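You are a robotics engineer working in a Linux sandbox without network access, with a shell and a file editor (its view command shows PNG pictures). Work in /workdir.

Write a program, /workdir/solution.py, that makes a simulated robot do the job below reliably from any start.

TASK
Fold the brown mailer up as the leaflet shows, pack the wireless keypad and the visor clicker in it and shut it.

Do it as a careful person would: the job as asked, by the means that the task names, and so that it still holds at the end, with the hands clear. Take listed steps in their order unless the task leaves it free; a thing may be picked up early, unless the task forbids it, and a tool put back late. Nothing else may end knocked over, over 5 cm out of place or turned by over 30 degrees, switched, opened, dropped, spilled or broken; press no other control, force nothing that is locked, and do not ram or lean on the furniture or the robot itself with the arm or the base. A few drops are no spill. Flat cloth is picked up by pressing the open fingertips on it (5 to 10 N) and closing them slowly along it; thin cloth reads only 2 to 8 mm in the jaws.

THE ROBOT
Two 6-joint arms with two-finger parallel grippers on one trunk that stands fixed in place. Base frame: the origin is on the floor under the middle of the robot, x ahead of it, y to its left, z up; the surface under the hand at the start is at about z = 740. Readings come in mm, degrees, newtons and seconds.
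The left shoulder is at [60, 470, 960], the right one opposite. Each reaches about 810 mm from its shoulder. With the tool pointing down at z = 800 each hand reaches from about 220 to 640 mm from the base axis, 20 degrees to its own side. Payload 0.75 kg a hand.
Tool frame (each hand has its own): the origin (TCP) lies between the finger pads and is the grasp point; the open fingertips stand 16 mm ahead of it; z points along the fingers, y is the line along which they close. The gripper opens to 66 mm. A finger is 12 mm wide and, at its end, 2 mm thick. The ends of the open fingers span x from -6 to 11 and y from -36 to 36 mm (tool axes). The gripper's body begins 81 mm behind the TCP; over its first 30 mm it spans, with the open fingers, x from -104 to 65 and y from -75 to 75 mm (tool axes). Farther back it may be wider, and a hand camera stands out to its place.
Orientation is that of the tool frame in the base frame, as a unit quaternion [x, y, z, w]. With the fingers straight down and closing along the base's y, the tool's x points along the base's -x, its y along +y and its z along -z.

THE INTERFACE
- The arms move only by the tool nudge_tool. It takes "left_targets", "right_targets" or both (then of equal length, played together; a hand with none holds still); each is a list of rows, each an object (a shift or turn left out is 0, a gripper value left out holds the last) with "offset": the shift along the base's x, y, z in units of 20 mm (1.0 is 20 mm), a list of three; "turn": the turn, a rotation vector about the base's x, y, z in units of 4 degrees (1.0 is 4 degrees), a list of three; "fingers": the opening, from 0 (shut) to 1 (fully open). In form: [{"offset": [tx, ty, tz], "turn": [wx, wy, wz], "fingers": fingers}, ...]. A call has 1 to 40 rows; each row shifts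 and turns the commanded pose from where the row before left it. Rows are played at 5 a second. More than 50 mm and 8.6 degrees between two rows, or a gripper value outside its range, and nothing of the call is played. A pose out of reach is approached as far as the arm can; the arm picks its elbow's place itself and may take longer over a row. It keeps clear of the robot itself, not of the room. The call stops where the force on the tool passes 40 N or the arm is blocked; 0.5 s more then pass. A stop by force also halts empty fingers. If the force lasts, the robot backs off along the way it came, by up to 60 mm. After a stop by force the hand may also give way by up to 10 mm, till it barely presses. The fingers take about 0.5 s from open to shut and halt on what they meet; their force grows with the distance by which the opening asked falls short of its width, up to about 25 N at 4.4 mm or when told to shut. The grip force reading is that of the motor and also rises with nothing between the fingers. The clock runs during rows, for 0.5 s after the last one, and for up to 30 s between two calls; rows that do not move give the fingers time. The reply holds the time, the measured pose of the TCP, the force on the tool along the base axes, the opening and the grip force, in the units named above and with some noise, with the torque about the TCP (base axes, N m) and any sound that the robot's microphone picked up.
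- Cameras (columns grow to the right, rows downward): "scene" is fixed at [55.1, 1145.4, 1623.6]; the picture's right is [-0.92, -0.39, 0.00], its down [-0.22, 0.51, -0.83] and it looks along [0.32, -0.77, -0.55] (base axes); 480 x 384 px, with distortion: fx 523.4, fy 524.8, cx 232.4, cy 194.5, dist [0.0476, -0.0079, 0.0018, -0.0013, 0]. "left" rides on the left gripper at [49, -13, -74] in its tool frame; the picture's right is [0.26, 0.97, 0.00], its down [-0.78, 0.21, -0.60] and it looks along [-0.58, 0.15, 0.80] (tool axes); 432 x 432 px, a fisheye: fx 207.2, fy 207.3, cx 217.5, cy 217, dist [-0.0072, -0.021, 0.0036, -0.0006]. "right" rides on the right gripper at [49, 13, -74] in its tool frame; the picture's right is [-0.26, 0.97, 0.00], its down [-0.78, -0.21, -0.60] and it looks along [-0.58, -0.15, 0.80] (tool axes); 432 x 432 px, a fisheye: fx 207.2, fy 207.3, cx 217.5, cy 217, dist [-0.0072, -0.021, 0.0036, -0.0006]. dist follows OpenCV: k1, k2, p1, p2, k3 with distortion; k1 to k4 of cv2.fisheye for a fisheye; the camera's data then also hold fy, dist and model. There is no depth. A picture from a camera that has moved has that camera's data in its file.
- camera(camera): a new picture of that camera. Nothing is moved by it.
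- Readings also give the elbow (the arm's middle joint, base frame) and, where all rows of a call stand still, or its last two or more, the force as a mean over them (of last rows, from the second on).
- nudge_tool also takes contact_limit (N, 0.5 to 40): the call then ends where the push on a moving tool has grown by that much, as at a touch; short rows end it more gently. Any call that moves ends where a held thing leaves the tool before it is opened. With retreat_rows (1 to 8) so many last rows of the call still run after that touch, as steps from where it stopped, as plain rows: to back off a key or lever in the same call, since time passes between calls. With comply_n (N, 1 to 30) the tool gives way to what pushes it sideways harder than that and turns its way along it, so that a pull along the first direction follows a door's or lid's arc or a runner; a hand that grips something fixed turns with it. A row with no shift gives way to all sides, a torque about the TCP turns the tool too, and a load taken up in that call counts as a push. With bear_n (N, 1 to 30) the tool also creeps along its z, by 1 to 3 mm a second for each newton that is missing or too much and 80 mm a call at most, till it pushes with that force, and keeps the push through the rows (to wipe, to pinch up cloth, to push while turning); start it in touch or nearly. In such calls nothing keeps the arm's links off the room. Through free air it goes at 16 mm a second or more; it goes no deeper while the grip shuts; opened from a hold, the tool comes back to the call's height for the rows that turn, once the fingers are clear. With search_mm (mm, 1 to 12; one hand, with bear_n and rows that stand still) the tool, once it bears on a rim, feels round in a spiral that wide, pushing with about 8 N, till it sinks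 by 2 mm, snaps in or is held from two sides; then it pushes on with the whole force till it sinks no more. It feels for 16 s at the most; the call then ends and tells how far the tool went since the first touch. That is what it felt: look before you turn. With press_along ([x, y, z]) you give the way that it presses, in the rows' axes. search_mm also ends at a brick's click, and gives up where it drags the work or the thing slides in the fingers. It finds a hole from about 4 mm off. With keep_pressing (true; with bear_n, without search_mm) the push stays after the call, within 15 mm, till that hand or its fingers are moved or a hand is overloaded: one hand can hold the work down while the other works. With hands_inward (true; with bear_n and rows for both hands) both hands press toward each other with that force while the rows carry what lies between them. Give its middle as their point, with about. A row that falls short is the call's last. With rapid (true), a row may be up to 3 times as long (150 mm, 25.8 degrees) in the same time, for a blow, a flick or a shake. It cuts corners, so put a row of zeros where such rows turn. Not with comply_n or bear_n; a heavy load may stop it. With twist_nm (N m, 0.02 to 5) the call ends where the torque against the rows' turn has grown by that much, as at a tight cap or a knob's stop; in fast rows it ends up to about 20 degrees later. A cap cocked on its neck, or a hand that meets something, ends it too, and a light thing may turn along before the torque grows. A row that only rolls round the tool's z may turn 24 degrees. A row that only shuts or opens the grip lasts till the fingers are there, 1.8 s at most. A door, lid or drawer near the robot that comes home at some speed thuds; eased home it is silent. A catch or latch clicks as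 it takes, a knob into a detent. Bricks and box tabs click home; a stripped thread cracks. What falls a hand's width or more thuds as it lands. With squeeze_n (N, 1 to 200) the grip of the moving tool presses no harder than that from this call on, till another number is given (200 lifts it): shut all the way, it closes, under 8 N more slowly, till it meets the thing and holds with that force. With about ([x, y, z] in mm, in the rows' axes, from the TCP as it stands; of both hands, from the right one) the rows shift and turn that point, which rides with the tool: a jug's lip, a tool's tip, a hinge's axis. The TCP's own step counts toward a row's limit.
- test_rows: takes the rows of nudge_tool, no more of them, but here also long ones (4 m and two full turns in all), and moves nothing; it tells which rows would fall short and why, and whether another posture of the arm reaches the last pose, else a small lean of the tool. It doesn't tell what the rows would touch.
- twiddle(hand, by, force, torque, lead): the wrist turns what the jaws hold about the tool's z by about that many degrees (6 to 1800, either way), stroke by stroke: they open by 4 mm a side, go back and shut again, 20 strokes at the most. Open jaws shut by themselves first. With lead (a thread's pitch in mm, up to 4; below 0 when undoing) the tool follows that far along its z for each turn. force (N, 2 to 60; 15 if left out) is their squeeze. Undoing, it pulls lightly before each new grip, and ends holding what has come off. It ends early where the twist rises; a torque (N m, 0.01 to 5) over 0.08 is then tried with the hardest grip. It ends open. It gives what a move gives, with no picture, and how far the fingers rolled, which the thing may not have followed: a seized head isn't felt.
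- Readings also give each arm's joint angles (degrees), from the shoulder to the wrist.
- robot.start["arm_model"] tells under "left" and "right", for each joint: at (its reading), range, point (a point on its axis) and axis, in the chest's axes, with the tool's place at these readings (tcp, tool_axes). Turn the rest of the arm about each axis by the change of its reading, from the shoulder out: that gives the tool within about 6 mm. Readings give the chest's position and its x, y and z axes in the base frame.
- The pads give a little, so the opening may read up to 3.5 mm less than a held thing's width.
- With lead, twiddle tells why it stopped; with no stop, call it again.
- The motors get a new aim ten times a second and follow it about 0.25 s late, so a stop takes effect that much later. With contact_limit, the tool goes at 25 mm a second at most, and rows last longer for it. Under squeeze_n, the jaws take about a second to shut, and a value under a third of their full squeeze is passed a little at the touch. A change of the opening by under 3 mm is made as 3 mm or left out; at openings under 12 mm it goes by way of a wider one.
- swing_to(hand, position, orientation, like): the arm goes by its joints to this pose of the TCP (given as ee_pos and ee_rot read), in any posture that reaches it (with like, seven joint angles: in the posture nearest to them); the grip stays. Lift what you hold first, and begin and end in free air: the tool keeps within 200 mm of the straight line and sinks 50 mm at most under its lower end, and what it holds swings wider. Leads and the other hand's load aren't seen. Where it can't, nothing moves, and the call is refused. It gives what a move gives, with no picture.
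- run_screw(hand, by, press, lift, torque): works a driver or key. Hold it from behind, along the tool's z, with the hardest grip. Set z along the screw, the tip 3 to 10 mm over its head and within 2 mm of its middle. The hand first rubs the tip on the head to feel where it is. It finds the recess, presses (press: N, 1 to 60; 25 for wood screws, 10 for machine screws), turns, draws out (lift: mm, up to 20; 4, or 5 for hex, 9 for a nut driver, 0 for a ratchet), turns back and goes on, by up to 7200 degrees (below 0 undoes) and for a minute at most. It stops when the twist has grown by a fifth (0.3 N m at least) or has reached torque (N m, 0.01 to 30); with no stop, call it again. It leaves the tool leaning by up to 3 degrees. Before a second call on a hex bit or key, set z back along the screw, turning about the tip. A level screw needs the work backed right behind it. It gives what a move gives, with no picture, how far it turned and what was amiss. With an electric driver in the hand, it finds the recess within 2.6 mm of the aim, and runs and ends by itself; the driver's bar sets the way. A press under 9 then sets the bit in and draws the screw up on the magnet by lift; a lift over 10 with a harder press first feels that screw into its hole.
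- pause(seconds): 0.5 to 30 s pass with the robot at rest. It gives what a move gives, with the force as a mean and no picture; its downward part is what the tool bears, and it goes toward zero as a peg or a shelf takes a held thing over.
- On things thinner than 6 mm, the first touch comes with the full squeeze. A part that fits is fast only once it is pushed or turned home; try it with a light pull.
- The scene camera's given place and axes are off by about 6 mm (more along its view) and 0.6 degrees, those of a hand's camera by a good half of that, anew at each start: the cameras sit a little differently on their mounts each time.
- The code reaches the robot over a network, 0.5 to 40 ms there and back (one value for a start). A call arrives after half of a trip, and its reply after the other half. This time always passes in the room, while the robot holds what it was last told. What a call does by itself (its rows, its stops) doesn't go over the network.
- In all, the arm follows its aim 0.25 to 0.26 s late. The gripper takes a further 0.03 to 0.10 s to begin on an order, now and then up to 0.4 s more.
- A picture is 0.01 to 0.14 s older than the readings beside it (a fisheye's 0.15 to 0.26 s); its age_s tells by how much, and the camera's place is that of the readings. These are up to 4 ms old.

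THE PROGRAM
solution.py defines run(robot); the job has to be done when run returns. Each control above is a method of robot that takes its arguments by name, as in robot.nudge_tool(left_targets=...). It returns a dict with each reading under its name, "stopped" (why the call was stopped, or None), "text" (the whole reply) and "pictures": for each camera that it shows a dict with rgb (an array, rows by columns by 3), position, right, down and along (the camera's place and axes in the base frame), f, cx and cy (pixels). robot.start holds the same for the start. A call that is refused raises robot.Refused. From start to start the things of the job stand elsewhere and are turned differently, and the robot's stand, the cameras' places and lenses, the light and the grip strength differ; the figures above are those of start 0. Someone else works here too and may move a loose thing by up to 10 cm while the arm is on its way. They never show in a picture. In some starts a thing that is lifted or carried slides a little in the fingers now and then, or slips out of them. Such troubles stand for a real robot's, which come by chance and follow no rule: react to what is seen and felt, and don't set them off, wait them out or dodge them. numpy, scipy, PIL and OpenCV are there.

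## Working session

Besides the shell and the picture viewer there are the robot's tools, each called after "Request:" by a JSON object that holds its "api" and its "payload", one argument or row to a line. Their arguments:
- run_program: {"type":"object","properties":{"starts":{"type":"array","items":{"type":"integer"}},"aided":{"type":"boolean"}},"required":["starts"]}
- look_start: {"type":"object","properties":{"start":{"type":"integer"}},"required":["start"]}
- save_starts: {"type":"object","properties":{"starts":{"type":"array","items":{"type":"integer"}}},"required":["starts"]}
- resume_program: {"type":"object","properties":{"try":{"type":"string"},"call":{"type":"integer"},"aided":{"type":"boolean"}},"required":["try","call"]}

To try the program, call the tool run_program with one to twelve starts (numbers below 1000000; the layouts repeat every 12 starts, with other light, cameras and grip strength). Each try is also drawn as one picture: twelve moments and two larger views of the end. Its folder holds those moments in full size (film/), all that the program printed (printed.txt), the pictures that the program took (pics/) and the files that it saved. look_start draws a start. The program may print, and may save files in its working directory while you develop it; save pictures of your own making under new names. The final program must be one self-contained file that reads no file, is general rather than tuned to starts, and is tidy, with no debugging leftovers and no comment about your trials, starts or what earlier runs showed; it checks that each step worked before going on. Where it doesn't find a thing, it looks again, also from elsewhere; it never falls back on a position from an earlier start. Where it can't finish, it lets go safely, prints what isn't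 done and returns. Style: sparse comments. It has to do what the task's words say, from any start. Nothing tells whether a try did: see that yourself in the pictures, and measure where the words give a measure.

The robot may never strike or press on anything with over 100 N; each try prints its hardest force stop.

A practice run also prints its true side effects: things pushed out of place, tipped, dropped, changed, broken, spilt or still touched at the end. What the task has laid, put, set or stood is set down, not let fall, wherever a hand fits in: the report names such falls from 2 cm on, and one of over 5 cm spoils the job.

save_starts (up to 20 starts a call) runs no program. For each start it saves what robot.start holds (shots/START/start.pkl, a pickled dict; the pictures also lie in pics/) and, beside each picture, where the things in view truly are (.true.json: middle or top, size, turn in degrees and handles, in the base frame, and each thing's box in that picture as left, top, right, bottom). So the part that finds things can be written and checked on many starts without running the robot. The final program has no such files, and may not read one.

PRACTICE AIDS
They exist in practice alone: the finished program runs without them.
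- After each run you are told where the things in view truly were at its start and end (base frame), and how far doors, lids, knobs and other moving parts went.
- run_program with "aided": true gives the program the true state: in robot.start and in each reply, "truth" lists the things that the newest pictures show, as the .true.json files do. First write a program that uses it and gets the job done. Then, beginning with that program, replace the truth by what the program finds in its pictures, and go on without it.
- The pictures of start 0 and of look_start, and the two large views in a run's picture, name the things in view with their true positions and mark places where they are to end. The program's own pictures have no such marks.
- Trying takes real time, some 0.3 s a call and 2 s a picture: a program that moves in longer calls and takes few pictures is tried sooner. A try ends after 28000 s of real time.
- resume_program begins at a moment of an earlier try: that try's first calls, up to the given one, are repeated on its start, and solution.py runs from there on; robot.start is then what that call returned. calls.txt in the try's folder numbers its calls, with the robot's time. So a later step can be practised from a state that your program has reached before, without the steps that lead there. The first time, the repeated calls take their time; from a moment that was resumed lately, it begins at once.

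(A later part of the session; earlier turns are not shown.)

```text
truly, parts that move: brown mailer left inner wall turns from 90 (shut) to 0 (open) degrees: 0 at the start, -0.1 to 106.7 on the way, 86.4 at the end; brown mailer right wall top turns from 90 (shut) to 0 (open) degrees: 0 at the start, 0 to 94.8 on the way, 92.4 at the end; brown mailer right inner wall turns from 90 (shut) to 0 (open) degrees: 0 at the start, 0 to 112.1 on the way, 86.9 at the end; brown mailer right outer wall turns from 90 (shut) to 0 (open) degrees: -0 at the start, -0.1 to 90.4 on the way, 89.6 at the end; brown mailer right front ear turns from 90 (shut) to 0 (open) degrees: -0 at the start, -74.8 to 148.3 on the way, 89.5 at the end; brown mailer left wall top turns from 90 (shut) to 0 (open) degrees: 0 at the start, -0.5 to 99.5 on the way, 92.9 at the end; brown mailer right back ear turns from 90 (shut) to 0 (open) degrees: 0 at the start, 0 to 143.4 on the way, 89.5 at the end; brown mailer left outer wall turns from 90 (shut) to 0 (open) degrees: -0 at the start, -0 to 90.4 on the way, 89.6 at the end
done, t 1873 cpu 120 stops 1 retries 1

start 114: the program ran to its end; ended at 1733 s after 1023 calls; force stops 0; side effects: none; picture: runs/079_start114/film.png
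truly, at the start (base frame, mm): brown mailer middle [331.0, 96.0, 741.0], turned -111.0 degrees; wireless keypad middle [470.0, -185.0, 749.0], turned 13.0 degrees; brown mailer inside top [334.0, 94.0, 743.0], turned -111.0 degrees; visor clicker middle [436.0, 369.0, 748.0], turned 82.0 degrees; brown mailer right back ear middle [371.0, -38.0, 741.0], turned to 0.0 degrees (shut 90.0, open 0.0); brown mailer right wall top middle [275.0, -47.0, 741.0], turned to 0.0 degrees (shut 90.0, open 0.0); brown mailer right outer wall middle [288.0, -15.0, 741.0], turned to -0.0 degrees (shut 90.0, open 0.0); brown mailer right inner wall middle [263.0, -78.0, 741.0], turned to 0.0 degrees (shut 90.0, open 0.0); brown mailer right lid wing middle [456.0, -60.0, 741.0], turned to 0.0 degrees (shut 90.0, open 0.0); brown mailer back wall middle [412.0, 64.0, 741.0], turned to -0.0 degrees (shut 90.0, open 0.0); brown mailer right front ear middle [211.0, 24.0, 741.0], turned to -0.0 degrees (shut 90.0, open 0.0); brown mailer lid middle [492.0, 33.0, 741.0], turned to -0.0 degrees (shut 90.0, open 0.0); brown mailer left outer wall middle [374.0, 206.0, 741.0], turned to -0.0 degrees (shut 90.0, open 0.0); brown mailer left wall top middle [386.0, 238.0, 741.0], turned to 0.0 degrees (shut 90.0, open 0.0); brown mailer left front ear middle [291.0, 229.0, 741.0], turned to -0.0 degrees (shut 90.0, open 0.0); brown mailer left inner wall middle [398.0, 269.0, 741.0], turned to 0.0 degrees (shut 90.0, open 0.0)
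truly, at the end (base frame, mm): brown mailer left wall top middle [331.0, 78.0, 802.0], turned to 93.2 degrees (shut 90.0, open 0.0); brown mailer right wall top middle [329.0, -92.0, 802.0], turned to 91.9 degrees (shut 90.0, open 0.0); brown mailer left outer wall middle [332.0, 82.0, 772.0], turned to 89.6 degrees (shut 90.0, open 0.0); brown mailer right outer wall middle [329.0, -95.0, 772.0], turned to 89.6 degrees (shut 90.0, open 0.0); brown mailer left lid wing middle [332.0, 70.0, 778.0], turned to 89.4 degrees (shut 90.0, open 0.0); brown mailer left inner wall middle [331.0, 74.0, 772.0], turned to 86.1 degrees (shut 90.0, open 0.0); brown mailer right lid wing middle [330.0, -84.0, 778.0], turned to 89.0 degrees (shut 90.0, open 0.0); brown mailer right inner wall middle [329.0, -88.0, 772.0], turned to 87.4 degrees (shut 90.0, open 0.0); brown mailer lid middle [331.0, -7.0, 800.0], turned to 91.2 degrees (shut 90.0, open 0.0); brown mailer front wall middle [273.0, -6.0, 772.0], turned to 89.2 degrees (shut 90.0, open 0.0); brown mailer back wall middle [386.0, -8.0, 772.0], turned to 91.2 degrees (shut 90.0, open 0.0); mailer leaflet middle [654.0, 465.0, 873.0], turned -90.0 degrees
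truly, parts that move: brown mailer right back ear turns from 90 (shut) to 0 (open) degrees: 0 at the start, 0 to 138.7 on the way, 89.5 at the end; brown mailer right wall top turns from 90 (shut) to 0 (open) degrees: 0 at the start, -1.5 to 98.1 on the way, 91.9 at the end; brown mailer right outer wall turns from 90 (shut) to 0 (open) degrees: -0 at the start, -0.1 to 90.4 on the way, 89.6 at the end; brown mailer right inner wall turns from 90 (shut) to 0 (open) degrees: 0 at the start, -0.1 to 111.5 on the way, 87.4 at the end; brown mailer right lid wing turns from 90 (shut) to 0 (open) degrees: 0 at the start, -1.4 to 148.6 on the way, 89 at the end; brown mailer back wall turns from 90 (shut) to 0 (open) degrees: -0 at the start, -0 to 132.2 on the way, 91.2 at the end; brown mailer right front ear turns from 90 (shut) to 0 (open) degrees: -0 at the start, -70.9 to 147.2 on the way, 89.5 at the end; brown mailer lid turns from 90 (shut) to 0 (open) degrees: -0 at the start, -4.2 to 91.2 on the way, 91.2 at the end
done, t 1733 cpu 104 stops 1 retries 0

start 115: the program ran to its end; ended at 1870 s after 1095 calls; force stops 0; side effects: none; picture: runs/079_start115/film.png
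truly, at the start (base frame, mm): brown mailer middle [315.0, 5.0, 741.0], turned -84.0 degrees; wireless keypad middle [530.0, -281.0, 749.0], turned -144.0 degrees; brown mailer inside top [319.0, 5.0, 743.0], turned -84.0 degrees; visor clicker middle [429.0, 254.0, 748.0], turned 108.0 degrees; brown mailer left back ear middle [389.0, 122.0, 741.0], turned to 0.0 degrees (shut 90.0, open 0.0); brown mailer left lid wing middle [477.0, 121.0, 741.0], turned to 0.0 degrees (shut 90.0, open 0.0); brown mailer left outer wall middle [303.0, 123.0, 741.0], turned to -0.0 degrees (shut 90.0, open 0.0); brown mailer left wall top middle [300.0, 157.0, 741.0], turned to 0.0 degrees (shut 90.0, open 0.0); brown mailer left inner wall middle [296.0, 190.0, 741.0], turned to 0.0 degrees (shut 90.0, open 0.0); brown mailer back wall middle [401.0, 13.0, 741.0], turned to -0.0 degrees (shut 90.0, open 0.0); brown mailer lid middle [486.0, 22.0, 741.0], turned to -0.0 degrees (shut 90.0, open 0.0); brown mailer right inner wall middle [333.0, -181.0, 741.0], turned to 0.0 degrees (shut 90.0, open 0.0); brown mailer right wall top middle [330.0, -148.0, 741.0], turned to 0.0 degrees (shut 90.0, open 0.0); brown mailer left front ear middle [219.0, 105.0, 741.0], turned to -0.0 degrees (shut 90.0, open 0.0); brown mailer right outer wall middle [327.0, -114.0, 741.0], turned to -0.0 degrees (shut 90.0, open 0.0); brown mailer right back ear middle [411.0, -96.0, 741.0], turned to 0.0 degrees (shut 90.0, open 0.0)
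truly, at the end (base frame, mm): brown mailer left wall top middle [334.0, 82.0, 802.0], turned to 93.0 degrees (shut 90.0, open 0.0); brown mailer right wall top middle [339.0, -88.0, 802.0], turned to 91.6 degrees (shut 90.0, open 0.0); brown mailer left outer wall middle [334.0, 85.0, 772.0], turned to 89.6 degrees (shut 90.0, open 0.0); brown mailer right outer wall middle [339.0, -92.0, 772.0], turned to 89.6 degrees (shut 90.0, open 0.0); brown mailer left lid wing middle [335.0, 74.0, 778.0], turned to 89.3 degrees (shut 90.0, open 0.0); brown mailer left inner wall middle [334.0, 78.0, 772.0], turned to 86.4 degrees (shut 90.0, open 0.0); brown mailer right lid wing middle [340.0, -81.0, 778.0], turned to 89.0 degrees (shut 90.0, open 0.0); brown mailer right inner wall middle [339.0, -85.0, 772.0], turned to 87.7 degrees (shut 90.0, open 0.0); brown mailer lid middle [337.0, -3.0, 800.0], turned to 91.5 degrees (shut 90.0, open 0.0); brown mailer front wall middle [280.0, -5.0, 772.0], turned to 89.3 degrees (shut 90.0, open 0.0); mailer leaflet middle [659.0, 360.0, 873.0], turned -89.0 degrees
truly, parts that move: brown mailer left back ear turns from 90 (shut) to 0 (open) degrees: 0 at the start, -0.2 to 145.2 on the way, 89.5 at the end; brown mailer left lid wing turns from 90 (shut) to 0 (open) degrees: 0 at the start, 0 to 150.7 on the way, 89.3 at the end; brown mailer left outer wall turns from 90 (shut) to 0 (open) degrees: -0 at the start, -0.1 to 90.4 on the way, 89.6 at the end; brown mailer left wall top turns from 90 (shut) to 0 (open) degrees: 0 at the start, 0 to 99.5 on the way, 93 at the end; brown mailer left inner wall turns from 90 (shut) to 0 (open) degrees: 0 at the start, -0.1 to 106.7 on the way, 86.4 at the end; brown mailer back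 wall turns from 90 (shut) to 0 (open) degrees: -0 at the start, -0 to 134.2 on the way, 91 at the end; brown mailer lid turns from 90 (shut) to 0 (open) degrees: -0 at the start, -4.6 to 91.5 on the way, 91.5 at the end; brown mailer right inner wall turns from 90 (shut) to 0 (open) degrees: 0 at the start, 0 to 109.4 on the way, 87.7 at the end
done, t 1870 cpu 115 stops 3 retries 0

start 116: the program ran to its end; ended at 1852 s after 1098 calls; force stops 0; side effects: none; picture: runs/079_start116/film.png
truly, at the start (base frame, mm): brown mailer middle [326.0, 230.0, 741.0], turned -111.0 degrees; wireless keypad middle [424.0, -112.0, 749.0], turned -139.0 degrees; brown mailer inside top [330.0, 228.0, 743.0], turned -111.0 degrees; visor clicker middle [478.0, 490.0, 748.0], turned -10.0 degrees; brown mailer right inner wall middle [260.0, 56.0, 741.0], turned to 0.0 degrees (shut 90.0, open 0.0); brown mailer right wall top middle [272.0, 87.0, 741.0], turned to 0.0 degrees (shut 90.0, open 0.0); brown mailer right outer wall middle [284.0, 118.0, 741.0], turned to -0.0 degrees (shut 90.0, open 0.0); brown mailer right back ear middle [367.0, 96.0, 741.0], turned to 0.0 degrees (shut 90.0, open 0.0); brown mailer right front ear middle [207.0, 158.0, 741.0], turned to -0.0 degrees (shut 90.0, open 0.0); brown mailer right lid wing middle [453.0, 75.0, 741.0], turned to 0.0 degrees (shut 90.0, open 0.0); brown mailer back wall middle [408.0, 199.0, 741.0], turned to -0.0 degrees (shut 90.0, open 0.0); brown mailer front wall middle [245.0, 261.0, 741.0], turned to 0.0 degrees (shut 90.0, open 0.0); brown mailer lid middle [488.0, 168.0, 741.0], turned to -0.0 degrees (shut 90.0, open 0.0); brown mailer left wall top middle [381.0, 372.0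, 741.0], turned to 0.0 degrees (shut 90.0, open 0.0); brown mailer left inner wall middle [393.0, 404.0, 741.0], turned to 0.0 degrees (shut 90.0, open 0.0); brown mailer left outer wall middle [369.0, 341.0, 741.0], turned to -0.0 degrees (shut 90.0, open 0.0)
truly, at the end (base frame, mm): brown mailer left wall top middle [340.0, 82.0, 802.0], turned to 94.0 degrees (shut 90.0, open 0.0); brown mailer right wall top middle [337.0, -88.0, 802.0], turned to 92.1 degrees (shut 90.0, open 0.0); brown mailer left outer wall middle [340.0, 86.0, 772.0], turned to 89.6 degrees (shut 90.0, open 0.0); brown mailer right outer wall middle [337.0, -91.0, 772.0], turned to 89.6 degrees (shut 90.0, open 0.0); brown mailer left lid wing middle [340.0, 74.0, 778.0], turned to 90.1 degrees (shut 90.0, open 0.0); brown mailer left inner wall middle [340.0, 78.0, 772.0], turned to 85.3 degrees (shut 90.0, open 0.0); brown mailer right lid wing middle [338.0, -80.0, 778.0], turned to 89.0 degrees (shut 90.0, open 0.0); brown mailer right inner wall middle [337.0, -84.0, 772.0], turned to 87.2 degrees (shut 90.0, open 0.0); brown mailer lid middle [339.0, -3.0, 800.0], turned to 91.4 degrees (shut 90.0, open 0.0); brown mailer front wall middle [281.0, -2.0, 772.0], turned to 89.3 degrees (shut 90.0, open 0.0)
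truly, parts that move: brown mailer right inner wall turns from 90 (shut) to 0 (open) degrees: 0 at the start, 0 to 111.2 on the way, 87.2 at the end; brown mailer right wall top turns from 90 (shut) to 0 (open) degrees: 0 at the start, -0.5 to 95 on the way, 92.1 at the end; brown mailer right outer wall turns from 90 (shut) to 0 (open) degrees: -0 at the start, -0.1 to 90.4 on the way, 89.6 at the end; brown mailer right back ear turns from 90 (shut) to 0 (open) degrees: 0 at the start, 0 to 144 on the way, 89.5 at the end; brown mailer right front ear turns from 90 (shut) to 0 (open) degrees: -0 at the start, -74.3 to 147.9 on the way, 89.5 at the end; brown mailer right lid wing turns from 90 (shut) to 0 (open) degrees: 0 at the start, -11.3 to 148.5 on the way, 89 at the end; brown mailer back wall turns from 90 (shut) to 0 (open) degrees: -0 at the start, -0 to 131.6 on the way, 91 at the end; brown mailer front wall turns from 90 (shut) to 0 (open) degrees: 0 at the start, 0 to 159.8 on the way, 89.3 at the end
done, t 1852 cpu 102 stops 1 retries 0

start 117: the program ran to its end; ended at 1785 s after 1062 calls; force stops 0; side effects: none; picture: runs/079_start117/film.png
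truly, at the start (base frame, mm): brown mailer middle [309.0, 34.0, 741.0], turned -94.0 degrees; wireless keypad middle [499.0, -308.0, 749.0], turned -143.0 degrees; brown mailer inside top [313.0, 33.0, 743.0], turned -94.0 degrees; visor clicker middle [303.0, 350.0, 748.0], turned 119.0 degrees; brown mailer right back ear middle [386.0, -83.0, 741.0], turned to 0.0 degrees (shut 90.0, open 0.0); brown mailer right outer wall middle [300.0, -85.0, 741.0], turned to -0.0 degrees (shut 90.0, open 0.0); brown mailer right wall top middle [298.0, -119.0, 741.0], turned to 0.0 degrees (shut 90.0, open 0.0); brown mailer right inner wall middle [295.0, -152.0, 741.0], turned to 0.0 degrees (shut 90.0, open 0.0); brown mailer back wall middle [396.0, 27.0, 741.0], turned to -0.0 degrees (shut 90.0, open 0.0); brown mailer right lid wing middle [474.0, -79.0, 741.0], turned to 0.0 degrees (shut 90.0, open 0.0); brown mailer right front ear middle [216.0, -69.0, 741.0], turned to -0.0 degrees (shut 90.0, open 0.0); brown mailer lid middle [481.0, 20.0, 741.0], turned to -0.0 degrees (shut 90.0, open 0.0); brown mailer front wall middle [223.0, 40.0, 741.0], turned to 0.0 degrees (shut 90.0, open 0.0); brown mailer left back ear middle [403.0, 137.0, 741.0], turned to 0.0 degrees (shut 90.0, open 0.0); brown mailer left wall top middle [321.0, 186.0, 741.0], turned to 0.0 degrees (shut 90.0, open 0.0); brown mailer left outer wall middle [319.0, 152.0, 741.0], turned to -0.0 degrees (shut 90.0, open 0.0)
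truly, at the end (base frame, mm): brown mailer left wall top middle [340.0, 78.0, 802.0], turned to 93.4 degrees (shut 90.0, open 0.0); brown mailer right wall top middle [336.0, -92.0, 802.0], turned to 92.7 degrees (shut 90.0, open 0.0); brown mailer left outer wall middle [340.0, 82.0, 772.0], turned to 89.6 degrees (shut 90.0, open 0.0); brown mailer right outer wall middle [336.0, -95.0, 772.0], turned to 89.6 degrees (shut 90.0, open 0.0); brown mailer left lid wing middle [340.0, 70.0, 778.0], turned to 89.0 degrees (shut 90.0, open 0.0); brown mailer left inner wall middle [340.0, 74.0, 772.0], turned to 85.9 degrees (shut 90.0, open 0.0); brown mailer right lid wing middle [337.0, -84.0, 778.0], turned to 89.0 degrees (shut 90.0, open 0.0); brown mailer right inner wall middle [336.0, -88.0, 772.0], turned to 86.6 degrees (shut 90.0, open 0.0); brown mailer lid middle [338.0, -7.0, 800.0], turned to 91.2 degrees (shut 90.0, open 0.0); brown mailer front wall middle [281.0, -6.0, 772.0], turned to 89.2 degrees (shut 90.0, open 0.0); brown mailer back wall middle [394.0, -8.0, 772.0], turned to 91.2 degrees (shut 90.0, open 0.0); mailer leaflet middle [654.0, 365.0, 873.0], turned -90.0 degrees
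truly, parts that move: brown mailer right back ear turns from 90 (shut) to 0 (open) degrees: 0 at the start, 0 to 140.2 on the way, 89.5 at the end; brown mailer right outer wall turns from 90 (shut) to 0 (open) degrees: -0 at the start, -0.1 to 90.4 on the way, 89.6 at the end; brown mailer right wall top turns from 90 (shut) to 0 (open) degrees: 0 at the start, 0 to 95.3 on the way, 92.7 at the end; brown mailer right inner wall turns from 90 (shut) to 0 (open) degrees: 0 at the start, 0 to 111.8 on the way, 86.6 at the end; brown mailer back wall turns from 90 (shut) to 0 (open) degrees: -0 at the start, -0 to 131.5 on the way, 91.2 at the end; brown mailer right lid wing turns from 90 (shut) to 0 (open) degrees: 0 at the start, -2.9 to 145.2 on the way, 89 at the end; brown mailer right front ear turns from 90 (shut) to 0 (open) degrees: -0 at the start, -70.5 to 147.3 on the way, 89.5 at the end; brown mailer lid turns from 90 (shut) to 0 (open) degrees: -0 at the start, -3.6 to 91.3 on the way, 91.2 at the end
done, t 1785 cpu 104 stops 2 retries 0

start 118: the program ran to its end; ended at 1369 s after 850 calls; force stops 0; side effects: none; picture: runs/079_start118/film.png
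truly, at the start (base frame, mm): brown mailer middle [442.0, -7.0, 741.0], turned -145.0 degrees; wireless keypad middle [355.0, -295.0, 749.0], turned -79.0 degrees; brown mailer inside top [444.0, -11.0, 743.0], turned -145.0 degrees; visor clicker middle [677.0, 215.0, 748.0], turned -93.0 degrees; brown mailer front wall middle [392.0, 63.0, 741.0], turned to 0.0 degrees (shut 90.0, open 0.0); brown mailer right front ear middle [303.0, -1.0, 741.0], turned to -0.0 degrees (shut 90.0, open 0.0); brown mailer right inner wall middle [290.0, -115.0, 741.0], turned to 0.0 degrees (shut 90.0, open 0.0); brown mailer right wall top middle [317.0, -96.0, 741.0], turned to 0.0 degrees (shut 90.0, open 0.0); brown mailer right back ear middle [402.0, -141.0, 741.0], turned to 0.0 degrees (shut 90.0, open 0.0); brown mailer right outer wall middle [345.0, -77.0, 741.0], turned to -0.0 degrees (shut 90.0, open 0.0); brown mailer left front ear middle [482.0, 126.0, 741.0], turned to -0.0 degrees (shut 90.0, open 0.0); brown mailer right lid wing middle [461.0, -206.0, 741.0], turned to 0.0 degrees (shut 90.0, open 0.0); brown mailer left outer wall middle [539.0, 62.0, 741.0], turned to -0.0 degrees (shut 90.0, open 0.0); brown mailer back wall middle [492.0, -78.0, 741.0], turned to -0.0 degrees (shut 90.0, open 0.0); brown mailer left wall top middle [566.0, 81.0, 741.0], turned to 0.0 degrees (shut 90.0, open 0.0); brown mailer lid middle [542.0, -148.0, 741.0], turned to -0.0 degrees (shut 90.0, open 0.0)
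truly, at the end (base frame, mm): brown mailer middle [393.0, -58.0, 792.0], turned -93.0 degrees; wireless keypad middle [346.0, -307.0, 749.0], turned 61.0 degrees; visor clicker middle [677.0, 215.0, 748.0], turned -93.0 degrees; brown mailer left front ear middle [409.0, 28.0, 836.0], turned to 84.7 degrees (shut 90.0, open 0.0); brown mailer left outer wall middle [398.0, 60.0, 792.0], turned to -0.4 degrees (shut 90.0, open 0.0); brown mailer left wall top middle [399.0, 94.0, 792.0], turned to -1.5 degrees (shut 90.0, open 0.0); brown mailer left inner wall middle [399.0, 128.0, 791.0], turned to -1.4 degrees (shut 90.0, open 0.0); brown mailer left back ear middle [452.0, 34.0, 765.0], turned to 65.9 degrees (shut 90.0, open 0.0); brown mailer front wall middle [392.0, -59.0, 858.0], turned to 85.8 degrees (shut 90.0, open 0.0); brown mailer right front ear middle [400.0, -144.0, 836.0], turned to 89.0 degrees (shut 90.0, open 0.0); brown mailer left lid wing middle [540.0, 34.0, 742.0], turned to 0.0 degrees (shut 90.0, open 0.0); brown mailer back wall middle [449.0, -61.0, 742.0], turned to 63.2 degrees (shut 90.0, open 0.0); brown mailer right wall top middle [432.0, -187.0, 815.0], turned to 31.6 degrees (shut 90.0, open 0.0); brown mailer right inner wall middle [447.0, -161.0, 822.0], turned to 72.9 degrees (shut 90.0, open 0.0); brown mailer right outer wall middle [409.0, -167.0, 803.0], turned to 51.5 degrees (shut 90.0, open 0.0); brown mailer lid middle [534.0, -65.0, 742.0], turned to -0.7 degrees (shut 90.0, open 0.0)
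truly, parts that move: brown mailer front wall turns from 90 (shut) to 0 (open) degrees: 0 at the start, 0 to 159.5 on the way, 85.8 at the end; brown mailer right front ear turns from 90 (shut) to 0 (open) degrees: -0 at the start, -73.4 to 150.3 on the way, 89 at the end; brown mailer right inner wall turns from 90 (shut) to 0 (open) degrees: 0 at the start, -0.1 to 124.1 on the way, 72.9 at the end; brown mailer right wall top turns from 90 (shut) to 0 (open) degrees: 0 at the start, -13 to 62.3 on the way, 31.6 at the end; brown mailer right back ear turns from 90 (shut) to 0 (open) degrees: 0 at the start, 0 to 143.1 on the way, 88.9 at the end; brown mailer right outer wall turns from 90 (shut) to 0 (open) degrees: -0 at the start, -0.7 to 90.5 on the way, 51.5 at the end; brown mailer left front ear turns from 90 (shut) to 0 (open) degrees: -0 at the start, -73.4 to 144.3 on the way, 84.7 at the end; brown mailer right lid wing turns from 90 (shut) to 0 (open) degrees: 0 at the start, -6 to 0.3 on the way, -1.2 at the end
CRASH AssertionError('box tipped') in ['attempt', 'recover', 'see']
FAILED step 6 roll the right side wall in at call 850 t 1369

start 119: the program ran to its end; ended at 1862 s after 1078 calls; force stops 0; side effects: none; picture: runs/079_start119/film.png
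truly, at the start (base frame, mm): brown mailer middle [240.0, 119.0, 741.0], turned -88.0 degrees; wireless keypad middle [450.0, -162.0, 749.0], turned 43.0 degrees; brown mailer inside top [244.0, 119.0, 743.0], turned -88.0 degrees; visor clicker middle [347.0, 335.0, 748.0], turned 41.0 degrees; mailer leaflet middle [554.0, 415.0, 873.0], turned -90.0 degrees; brown mailer right back ear middle [330.0, 13.0, 741.0], turned to 0.0 degrees (shut 90.0, open 0.0); brown mailer right inner wall middle [247.0, -67.0, 742.0], turned to 0.0 degrees (shut 90.0, open 0.0); brown mailer right lid wing middle [417.0, 27.0, 742.0], turned to 0.0 degrees (shut 90.0, open 0.0); brown mailer right wall top middle [246.0, -33.0, 742.0], turned to -0.0 degrees (shut 90.0, open 0.0); brown mailer left inner wall middle [233.0, 305.0, 742.0], turned to 0.0 degrees (shut 90.0, open 0.0); brown mailer left back ear middle [321.0, 232.0, 742.0], turned to 0.0 degrees (shut 90.0, open 0.0); brown mailer right outer wall middle [245.0, 0.0, 742.0], turned to 0.0 degrees (shut 90.0, open 0.0); brown mailer left lid wing middle [409.0, 225.0, 742.0], turned to 0.0 degrees (shut 90.0, open 0.0); brown mailer left wall top middle [234.0, 272.0, 742.0], turned to -0.0 degrees (shut 90.0, open 0.0); brown mailer left outer wall middle [235.0, 238.0, 742.0], turned to 0.0 degrees (shut 90.0, open 0.0); brown mailer back wall middle [327.0, 123.0, 741.0], turned to 0.0 degrees (shut 90.0, open 0.0)
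truly, at the end (base frame, mm): brown mailer right wall top middle [318.0, -122.0, 802.0], turned to 91.7 degrees (shut 90.0, open 0.0); brown mailer left wall top middle [320.0, 49.0, 802.0], turned to 94.1 degrees (shut 90.0, open 0.0); brown mailer right outer wall middle [318.0, -125.0, 772.0], turned to 89.6 degrees (shut 90.0, open 0.0); brown mailer left outer wall middle [320.0, 52.0, 772.0], turned to 89.6 degrees (shut 90.0, open 0.0); brown mailer right lid wing middle [318.0, -114.0, 778.0], turned to 89.5 degrees (shut 90.0, open 0.0); brown mailer right inner wall middle [318.0, -118.0, 772.0], turned to 87.6 degrees (shut 90.0, open 0.0); brown mailer left lid wing middle [320.0, 40.0, 778.0], turned to 90.4 degrees (shut 90.0, open 0.0); brown mailer left inner wall middle [320.0, 45.0, 772.0], turned to 85.3 degrees (shut 90.0, open 0.0); brown mailer lid middle [319.0, -37.0, 800.0], turned to 91.2 degrees (shut 90.0, open 0.0); brown mailer front wall middle [262.0, -36.0, 772.0], turned to 89.2 degrees (shut 90.0, open 0.0); brown mailer tuck flap middle [265.0, -36.0, 771.0], turned to 88.4 degrees (shut 90.0, open 0.0); brown mailer back wall middle [375.0, -37.0, 772.0], turned to 91.2 degrees (shut 90.0, open 0.0); mailer leaflet middle [554.0, 415.0, 873.0], turned -90.0 degrees
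truly, parts that move: brown mailer right back ear turns from 90 (shut) to 0 (open) degrees: 0 at the start, -0.2 to 143.7 on the way, 89.5 at the end; brown mailer right inner wall turns from 90 (shut) to 0 (open) degrees: 0 at the start, 0 to 107.5 on the way, 87.6 at the end; brown mailer right lid wing turns from 90 (shut) to 0 (open) degrees: 0 at the start, -1.4 to 151.1 on the way, 89.5 at the end; brown mailer right wall top turns from 90 (shut) to 0 (open) degrees: -0 at the start, -0.6 to 94.3 on the way, 91.7 at the end; brown mailer left inner wall turns from 90 (shut) to 0 (open) degrees: 0 at the start, -0.1 to 101.4 on the way, 85.3 at the end; brown mailer left back ear turns from 90 (shut) to 0 (open) degrees: 0 at the start, 0 to 140 on the way, 89.5 at the end; brown mailer right outer wall turns from 90 (shut) to 0 (open) degrees: 0 at the start, -0.7 to 90.4 on the way, 89.6 at the end; brown mailer left lid wing turns from 90 (shut) to 0 (open) degrees: 0 at the start, -0.1 to 152.6 on the way, 90.4 at the end
done, t 1862 cpu 119 stops 5 retries 0
```

```bash
cd /workdir; cp -r src /tmp/src_079; cp solution.py /tmp/solution_079.py; cat src/z_run.py src/m_shut.py; tail -60 runs/079_start110/log.txt
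```

```text
# ----------------------------------------------------------- the whole job

class Job(Shutter):
    """The steps in their order, each tried again if it fails."""

    def steps(self):
        return [("find the things", self.survey),
                ("bring the mailer within reach", self.make_room),
                ("raise the back wall", self.back_wall),
                ("raise the front wall", self.front_wall),
                ("turn the left ears in", self.ears, "left"),
                ("turn the right ears in", self.ears, "right"),
                ("roll the right side wall in", self.side_wall, "right"),
                ("roll the left side wall in", self.side_wall, "left"),
                ("bring the box near", self.bring_near),
                ("pack the clicker", self.pack, "clicker"),
                ("pack the keypad", self.pack, "keypad"),
                ("fold the left wing", self.wing, "left"),
                ("fold the tuck", self.tuck),
                ("fold the right wing", self.wing, "right"),
                ("shut the lid", self.shut)]

    def back_off(self, hand):
        """Lets go of the card and draws a hand back the roomiest way."""
        H, arm = self.hands, self.hands[hand]
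        H.press(hand, 0)
        pinching = not arm.load and arm.opening < arm.width - 1
        H.grip(hand, min(arm.width + 25, 66) if pinching else arm.opening, squeeze_n=200)
        room, card, T, length = self.room(hand), card_points(self.frames()), arm.target, 70 if pinching else 50

        def gap(way):
            path = [arm.solve(shifted(T, share * length * way)) for share in (0.25, 0.5, 0.75, 1)]
            return -np.inf if any(q is None for q in path) else sum(min(room(p), gap_to(p, card)) for p in (arm_parts(arm, q) for q in path))

        mixes = ((0, 1, 0), (1, 1, 0), (1, 0, 0), (1, 1, 1), (0.3, 0, 1))[:2 if pinching else None]
        way = max((unit(a * UP - b * T[:3, 2] + c * SIDE[hand] * self.M[:3, 0]) for a, b, c in mixes), key=gap)
        if gap(way) > -np.inf:
            H.move(hand, shifted(T, length * way), 8)

    def recover(self):
        """Frees the hands, whatever they were doing, and looks at the mailer anew."""
        H = self.hands
        if self.table is None:
            return
        for hand in sorted(HANDS, key=lambda h: h != self.worker):
            if H[hand].target[2, 3] < TABLE + 200 or gap_to(arm_parts(H[hand], H[hand].goal), card_points(self.frames())) < 15:
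                self.back_off(hand)
        creases = [self.named(name) for name in self.bending]
        if self.spot is not None:
            try:
                self.see(*creases, unsure=True, parked=False)
            except Trouble as trouble:
                print("Looking again:", trouble)
        for hand in HANDS:
            if H[hand].load:
                self.put_down(hand)
        self.park(*HANDS)
        if self.spot is not None:
            self.see(*creases, closely=True, unsure=True)

    def attempt(self, what, step, *args):
        """Returns whether a step could be done."""
        for tries in range(6):
            try:
                if tries:
                    self.recover()
                step(*args)
                return True
            except (Trouble, self.hands.robot.Refused) as trouble:
                print(f"Trying to {what}: {trouble}")
                self.failed(trouble)  # DEV
        return False

    def work(self):
        steps = self.steps()
        while steps and self.attempt(*steps[0]):
            del steps[0]
        if steps:
            self.attempt("let go", self.recover)
            print("Not done:", "; ".join(what for what, *_ in steps))
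        else:
            print("The keypad and the clicker are packed and the mailer is shut.")


def run(robot):
    Job(Hands(robot)).work()


# ------------------------------------------- the wings, the tuck and the lid

def twist_pose(lid, tuck, slant, r=27.0, depth=25.0):
    """The right hand, coming from the side, with the tuck between its fingers."""
    F = unfold(np.eye(4), {"back": 90, "lid": lid, "tuck": tuck})["tuck"]
    return F @ tip_at(np.array([72 - depth, 227 + r, CARD / 2]), aim((-cos(slant), -sin(slant), 0), (0, 0, -1)))


# The lid's and the tuck's angle, the tool's slant to the front and to the side, and the gap from its rear finger to the lid.
CLOSE = np.array([(0, 65, 0, 34, 30), (8, 85, 0, 32, 16), (20, 100, 2, 28, 10), (38, 113, 9, 23, 6), (58, 116, 21, 18, 3),
                  (71, 108, 29, 16, 0)], float)
SHUT_X = -20.0


def tip_corner(R):
    return np.array([8.0 if R[2, 0] < 0 else -3.0, 0, 16])


def corner_pose(lid, tuck, slant, pitch, gap, more=0.0, roll=0.0, r=31.0):
    """The pose and opening astride the tuck's crease, with one fingertip on the tuck and the other toward the lid."""
    F, across = unfold(np.eye(4), {"back": 90, "lid": lid, "tuck": tuck}), rot(0, slant)[:, 1]
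    tip, face, R = at(F["tuck"], (SHUT_X, 227 + r, 0)), F["lid"][:3, 2], rot(0, slant) @ lean(pitch + more, 180, roll)
    opening = min((F["lid"][:3, 3] - tip) @ face / (across @ face) + gap, 66)
    return tip_at(tip + across * opening / 2, R, tip_corner(R)), opening


def lid_pose(lid, slant, opening, r, more=0.0, roll=0.0):
    """The hand with its rear fingertip on the lid."""
    R = rot(0, slant) @ lean(CLOSE[-1, 3] + more, 180, roll)
    tip = at(unfold(np.eye(4), {"back": 90, "lid": lid})["lid"], (SHUT_X, 117.5 + r, 0))
    return tip_at(tip - rot(0, slant)[:, 1] * opening / 2, R, tip_corner(R))


class Shutter(Packer):
    """Steps six and seven of the leaflet."""

    def hold_box(self, hand, *creases):
        """Frees a hand to work on the lid while the other holds the floor beside the items."""
        self.begin(hand, "lid", *creases)
        if not self.hands[self.holder].holding:
            self.park(*HANDS)
            place = {"right": (35, -19, 30, 14, 193), "left": (-32, -16, 4, 90, 180)}[hand]
            self.hold(*place, 16, [(SIDE[hand] * x, y) for x, y in ((0, 0), (6, -3), (-5, 6), (13, -8))], [{"tuck": 116}] * ("tuck" in creases))
            self.see("lid", *creases)

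    def tuck(self):
        H, hand, top = self.hands, "right", 116
        if self.angle("tuck") > 52:
            return
        self.hold_box(hand, "tuck")
        lid, first = self.angle("lid"), self.angle("tuck")
        slant, = self.choose(hand, stances((25, 18, 32, 10)), lambda s: [(twist_pose(0, a, s), {"tuck": a}) for a in (first, 60, top)], 3.0, ["tuck"])
        T = twist_pose(lid, first, slant)
        self.reach(hand, T @ pose((0, 0, -42)), (15, 0, 0), 40.0)
        self.go(hand, [T])
        print('  tuck grip', H.grip(hand, 0.0))  # DEV
        self.go(hand, [twist_pose(lid * (1 - t), first + t * (top - first), slant) for t in np.linspace(0.1, 1, 14)])
        self.snap('twisted')  # DEV
        self.wait(CREEP)
        self.go(hand, [twist_pose(0, a, slant) for a in np.linspace(top, 68, 7)])
        H.grip(hand, 30.0)
        self.go(hand, [twist_pose(0, 68, slant) @ pose((0, 0, -55))])
        self.angles.update(lid=0.0, tuck=64.0)
        self.see("lid", "tuck")
        if self.angle("tuck") <= 52:
            raise Trouble("the tuck does not stay bent")

    def wing(self, hand):
        name, top = "right wing", 151
        if hand + " wing" in self.done:
            return
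        self.hold_box(hand, name)
        self.strokes[hand + " wing"] += 1
        now, first = self.mirrored(self.angles), self.angle(name)

        def push(angle, *change):
            return wing_pose({**now, name: angle}, change)

        def face(angle):
            return unfold(np.eye(4), {**now, name: angle})[name][:3, 2]

        def plan(*change):
            return [(shifted(push(first, *change), back - 9 * face(first)), {})] + [(push(a, *change), {name: a}) for a in (first, 50, 100, top)]

        back = np.array([30, 0, 0]) - 3 * face(first)
        change = self.choose(hand, stances((0, -10, -20, 8), (0, -10, 10), (0, -30, 30)), plan, 0.0, [name])
        self.reach(hand, shifted(push(first, *change), -9 * face(first)), back)
        angles = np.linspace(first, top, 20)
        self.go(hand, [push(a, *change) for a in angles], 8, [face(a) * min(a / 15, 4) for a in angles])
        self.snap('wing')  # DEV
        self.wait(CREEP)
        self.go(hand, [push(a, *change) for a in np.linspace(top, 62, 9)] + [shifted(push(62, *change), (30, 0, 0))])
        self.angles[self.named(name)] = 90.0
        self.see(name, "lid", closely=True, unsure=True)
        if not self.stays(name, 84, 70):
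            raise Trouble(f"the {hand} wing does not stay bent")
        self.done.add(hand + " wing")

    def back_up(self):
        """Sets the holding hand's fingers behind the back wall, so that the box cannot slide away."""
        def plan(x, *stance):
            return [(behind({"back": 90}, "back", (x, HALF_Y + 42), lean(*stance)), {})]

        options = stances((-35, -45), (63, 55, 72), (-30, -24, -18), (-45, 45, 0))
        T = plan(*self.choose(self.holder, options, plan, 0.0, ["back"]))[0][0]
        self.reach(self.holder, shifted(T, (0, 7, 0)), (-15, 12, 12))
        self.go(self.holder, [shifted(T, (0, 1, 0))])

    def check_wings(self, lid, tuck):
        """A wing that lands on its wall stops the lid, and the box gives way instead; both are then bent anew."""
        M = self.M
        self.angles.update(lid=lid, tuck=tuck)
        self.see("lid", "tuck", parked=False)
        if self.angle("lid") < 30 and self.astray(M, 10, 4):
            self.done -= {"left wing", "right wing"}
            raise Trouble("a wing catches on its wall")
        self.M = M

    def close(self):
        """Guides the tuck in behind the front wall with one finger, then presses the lid home with the other."""
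        H, hand = self.hands, self.worker
        table = CLOSE.copy()
        table[0, 1] = self.angle("tuck")
        table[:, 0] = np.maximum(table[:, 0], self.angle("lid"))
        table[1:, 2:4] = [[np.interp(lid, CLOSE[:, 0], column) for column in CLOSE.T[2:4]] for lid in table[1:, 0]]
        rows = [row_at(table, u) for u in np.linspace(0, 5, 21)]

        def plan(*stance):
            return [(corner_pose(*row, *stance)[0], {"lid": row[0], "tuck": row[1]}) for row in rows[::4]]

        stance = self.choose(hand, stances((0, 7, -7), (0, 180)), plan, 44.0, ["lid", "tuck"], 0.0)
        poses, openings = zip(*[corner_pose(*row, *stance) for row in rows])
        self.reach(hand, shifted(poses[0], 8 * UP), 20 * UP, openings[0])
        self.trace(hand, poses[:15], openings[:15])
        self.check_wings(*rows[14][:2])
        self.trace(hand, poses[15:], openings[15:])
        self.snap('shut')  # DEV
        lid, _, slant = rows[-1][:3]
        tip = at(poses[-1], tip_corner(poses[-1][:3, :3])) + rot(0, slant)[:, 1] * openings[-1] / 2
        r = norm(tip[1:] - (HALF_Y, WALL + CARD / 2))
        rows = np.linspace((lid, slant, openings[-1]), (lid + 5, 0, 66), 6)[1:]
        self.trace(hand, [lid_pose(*row, r, *stance) for row in rows], list(rows[:, 2]))
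        self.snap('handed')  # DEV
        self.trace(hand, [lid_pose(a, 0, 66, r, *stance) for a in np.linspace(lid + 8, 94, 4)], most=12)
        self.snap('pressed')  # DEV
        if at(self.planned(H[hand].T), TIP)[2] > WALL + 8:
            raise Trouble("the lid does not go down")
        self.wait(12)
        self.go(hand, [shifted(self.planned(H[hand].target), 70 * UP)])
        self.angles.update(lid=90.0, tuck=90.0)

    def shut(self):
        for hand in HANDS if self.angle("lid") < 14 else ():
            self.wing(hand)
        self.park(*HANDS)
        self.begin("left" if self.spot[1, 3] > -35 else "right", "lid", "tuck")
        self.see("lid", "tuck")
        self.back_up()
        self.close()
        self.go(self.holder, [shifted(self.planned(self.hands[self.holder].target), (-15, 20, 25))])
        self.park(*HANDS)
        self.wait(10)
        self.see("lid", "tuck", closely=True, unsure=True)
        if self.angle("lid") < 78:
            raise Trouble("the lid does not stay shut")
MARK 7 call 831 t 1354 cpu 76
[851] move_to: box=396,-43,-90 Rinner=87 Rtop=93 | saw  0.61  
MARK 8 call 851 t 1389 cpu 77
draw clicker [-84.9  84.9   0. ]
item clicker [624.7 280.2 -56.5] 0.91
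[889] put_in:  | saw  0.59  
[902] see_inside: box=392,-43,-90 front=89 | saw  0.63  
item clicker [396.3 -11.3  -0.5] 0.97
  packed clicker -29.387341192380024 11.682128864560013
[915] see_inside:  | saw  0.58  
item clicker [359.5 -10.2  -3.2] 0.92
  packed clicker -30.633743475170817 -25.684434331425336
MARK 9 call 916 t 1483 cpu 82
item keypad [ 340.8 -308.7   59.8] 0.97
[942] put_in:  | saw  0.55  
[953] see_inside:  | saw  0.61  
item keypad [408.5 -47.8   0.6] 0.83
  packed keypad 7.474087685570936 25.128158316411884
MARK 10 call 954 t 1538 cpu 86
[971] hold_box:  | saw lid=-3 Lwing=-3 0.63 OFF back=95/90 
[979] wing: back=89 Lwing=140 lid=-2 | l tip [ 43.   27.8 110.9] aim [ 43.9  25.5 110.1] F [ 7.  -6.3  2.3] w 0.0
[990] wing: box=392,-44,-90 front=90 Lwing=84 Rtop=92 | saw Lwing=95 lid=-3 0.58 OFF back=94/89 
MARK 11 call 990 t 1605 cpu 91
  choose left ((0, 0), 25, 24, 193) 3.0
[1009] hold_box: box=389,-42,-91 front=89 lid=-1 | saw lid=-3 tuck=-3 0.64 OFF Lwing=95/84 
  tuck grip 2.0
[1020] twisted: box=389,-41,-91 front=88 lid=1 tuck=115 | r tip [ 46.6  32.9 161.3] aim [ 47.   32.2 160.2] F [ 0.9 -4.4  6.2] w 2.0
[1030] tuck: box=388,-40,-91 back=90 tuck=68 | saw lid=-3 tuck=93 0.68 OFF tuck=93/68 Lwing=95/84 
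MARK 12 call 1030 t 1687 cpu 96
[1039] wing: lid=-3 Rwing=139 | r tip [ 45.8  28.5 109. ] aim [ 43.9  26.  110.2] F [-1.4  3.4 -5.9] w 0.0
[1050] wing: lid=-1 Rwing=82 | saw Rwing=82 lid=-3 0.59 OFF tuck=95/68 Lwing=95/84 
Trying to fold the right wing: the right wing does not stay bent
   ^ at 1050 ['wing']
[1053] failed:  | r tip [224.6 -43.2 209.7] aim [225.  -43.4 212. ] F [-1.8  6.  -0.2] w 65.8
[1059] recover: box=387,-39,-91 front=89 | saw lid=-3 Rwing=87 0.62 OFF Rwing=87/82 
Trying to fold the right wing: the left hand finds no free way
   ^ at 1059 ['recover', 'park', 'look_from', 'travel']
[1062] failed:  | r tip [225.4 -42.5 209.6] aim [225.5 -42.3 212. ] F [-1.7  4.6 -0.5] w 65.8
[1068] recover: lid=-2 tuck=53 | saw lid=-3 Rwing=88 0.61 OFF Rwing=88/82 tuck=98/53 Lwing=94/84 
[1076] recover: lid=-1 tuck=54 | saw lid=-3 Rwing=85 0.65 OFF tuck=99/54 Lwing=93/84 
  choose left ((6, -3), 25, 14, 193) 4.1
Trying to fold the right wing: the left hand finds no free way
   ^ at 1077 ['wing', 'hold_box', 'hold', 'bear', 'reach', 'travel']
[1080] failed:  | r tip [226.6 -41.3 209.9] aim [226.7 -41.8 212. ] F [-1.7  5.6 -0.3] w 65.8
[1083] recover:  | saw lid=-3 Rwing=84 0.66 OFF tuck=100/54 Lwing=93/84 
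[1090] recover:  | saw lid=-3 Rwing=84 0.65 OFF tuck=101/54 Lwing=92/84 
Trying to fold the right wing: the left hand finds no free way
   ^ at 1091 ['wing', 'hold_box', 'hold', 'bear', 'reach', 'travel']
[1094] failed:  | r tip [225.  -42.4 211. ] aim [225.5 -42.4 212. ] F [-1.8  5.5 -0.3] w 65.8
[1097] recover:  | saw lid=-3 Rwing=83 0.69 OFF tuck=102/54 Lwing=92/84 
[1104] recover:  | saw lid=-3 Rwing=82 0.66 OFF tuck=103/54 Lwing=92/84 
Trying to fold the right wing: the left hand finds no free way
   ^ at 1105 ['wing', 'hold_box', 'hold', 'bear', 'reach', 'travel']
[1108] failed:  | r tip [226.3 -40.7 211.6] aim [225.7 -42.1 212. ] F [-2.   5.5 -0.4] w 65.8
[1111] recover:  | saw lid=-3 Rwing=82 0.68 OFF tuck=104/54 Lwing=91/84 
[1118] recover:  | saw lid=-3 Rwing=80 0.67 OFF tuck=104/54 Lwing=90/84 
Trying to fold the right wing: the left hand finds no free way
   ^ at 1119 ['wing', 'hold_box', 'hold', 'bear', 'reach', 'travel']
[1122] failed:  | r tip [224.9 -41.5 210.7] aim [225.3 -43.  212. ] F [-1.9  5.4 -0.6] w 65.8
FAILED step 13 fold the right wing at call 1122 t 1853
```

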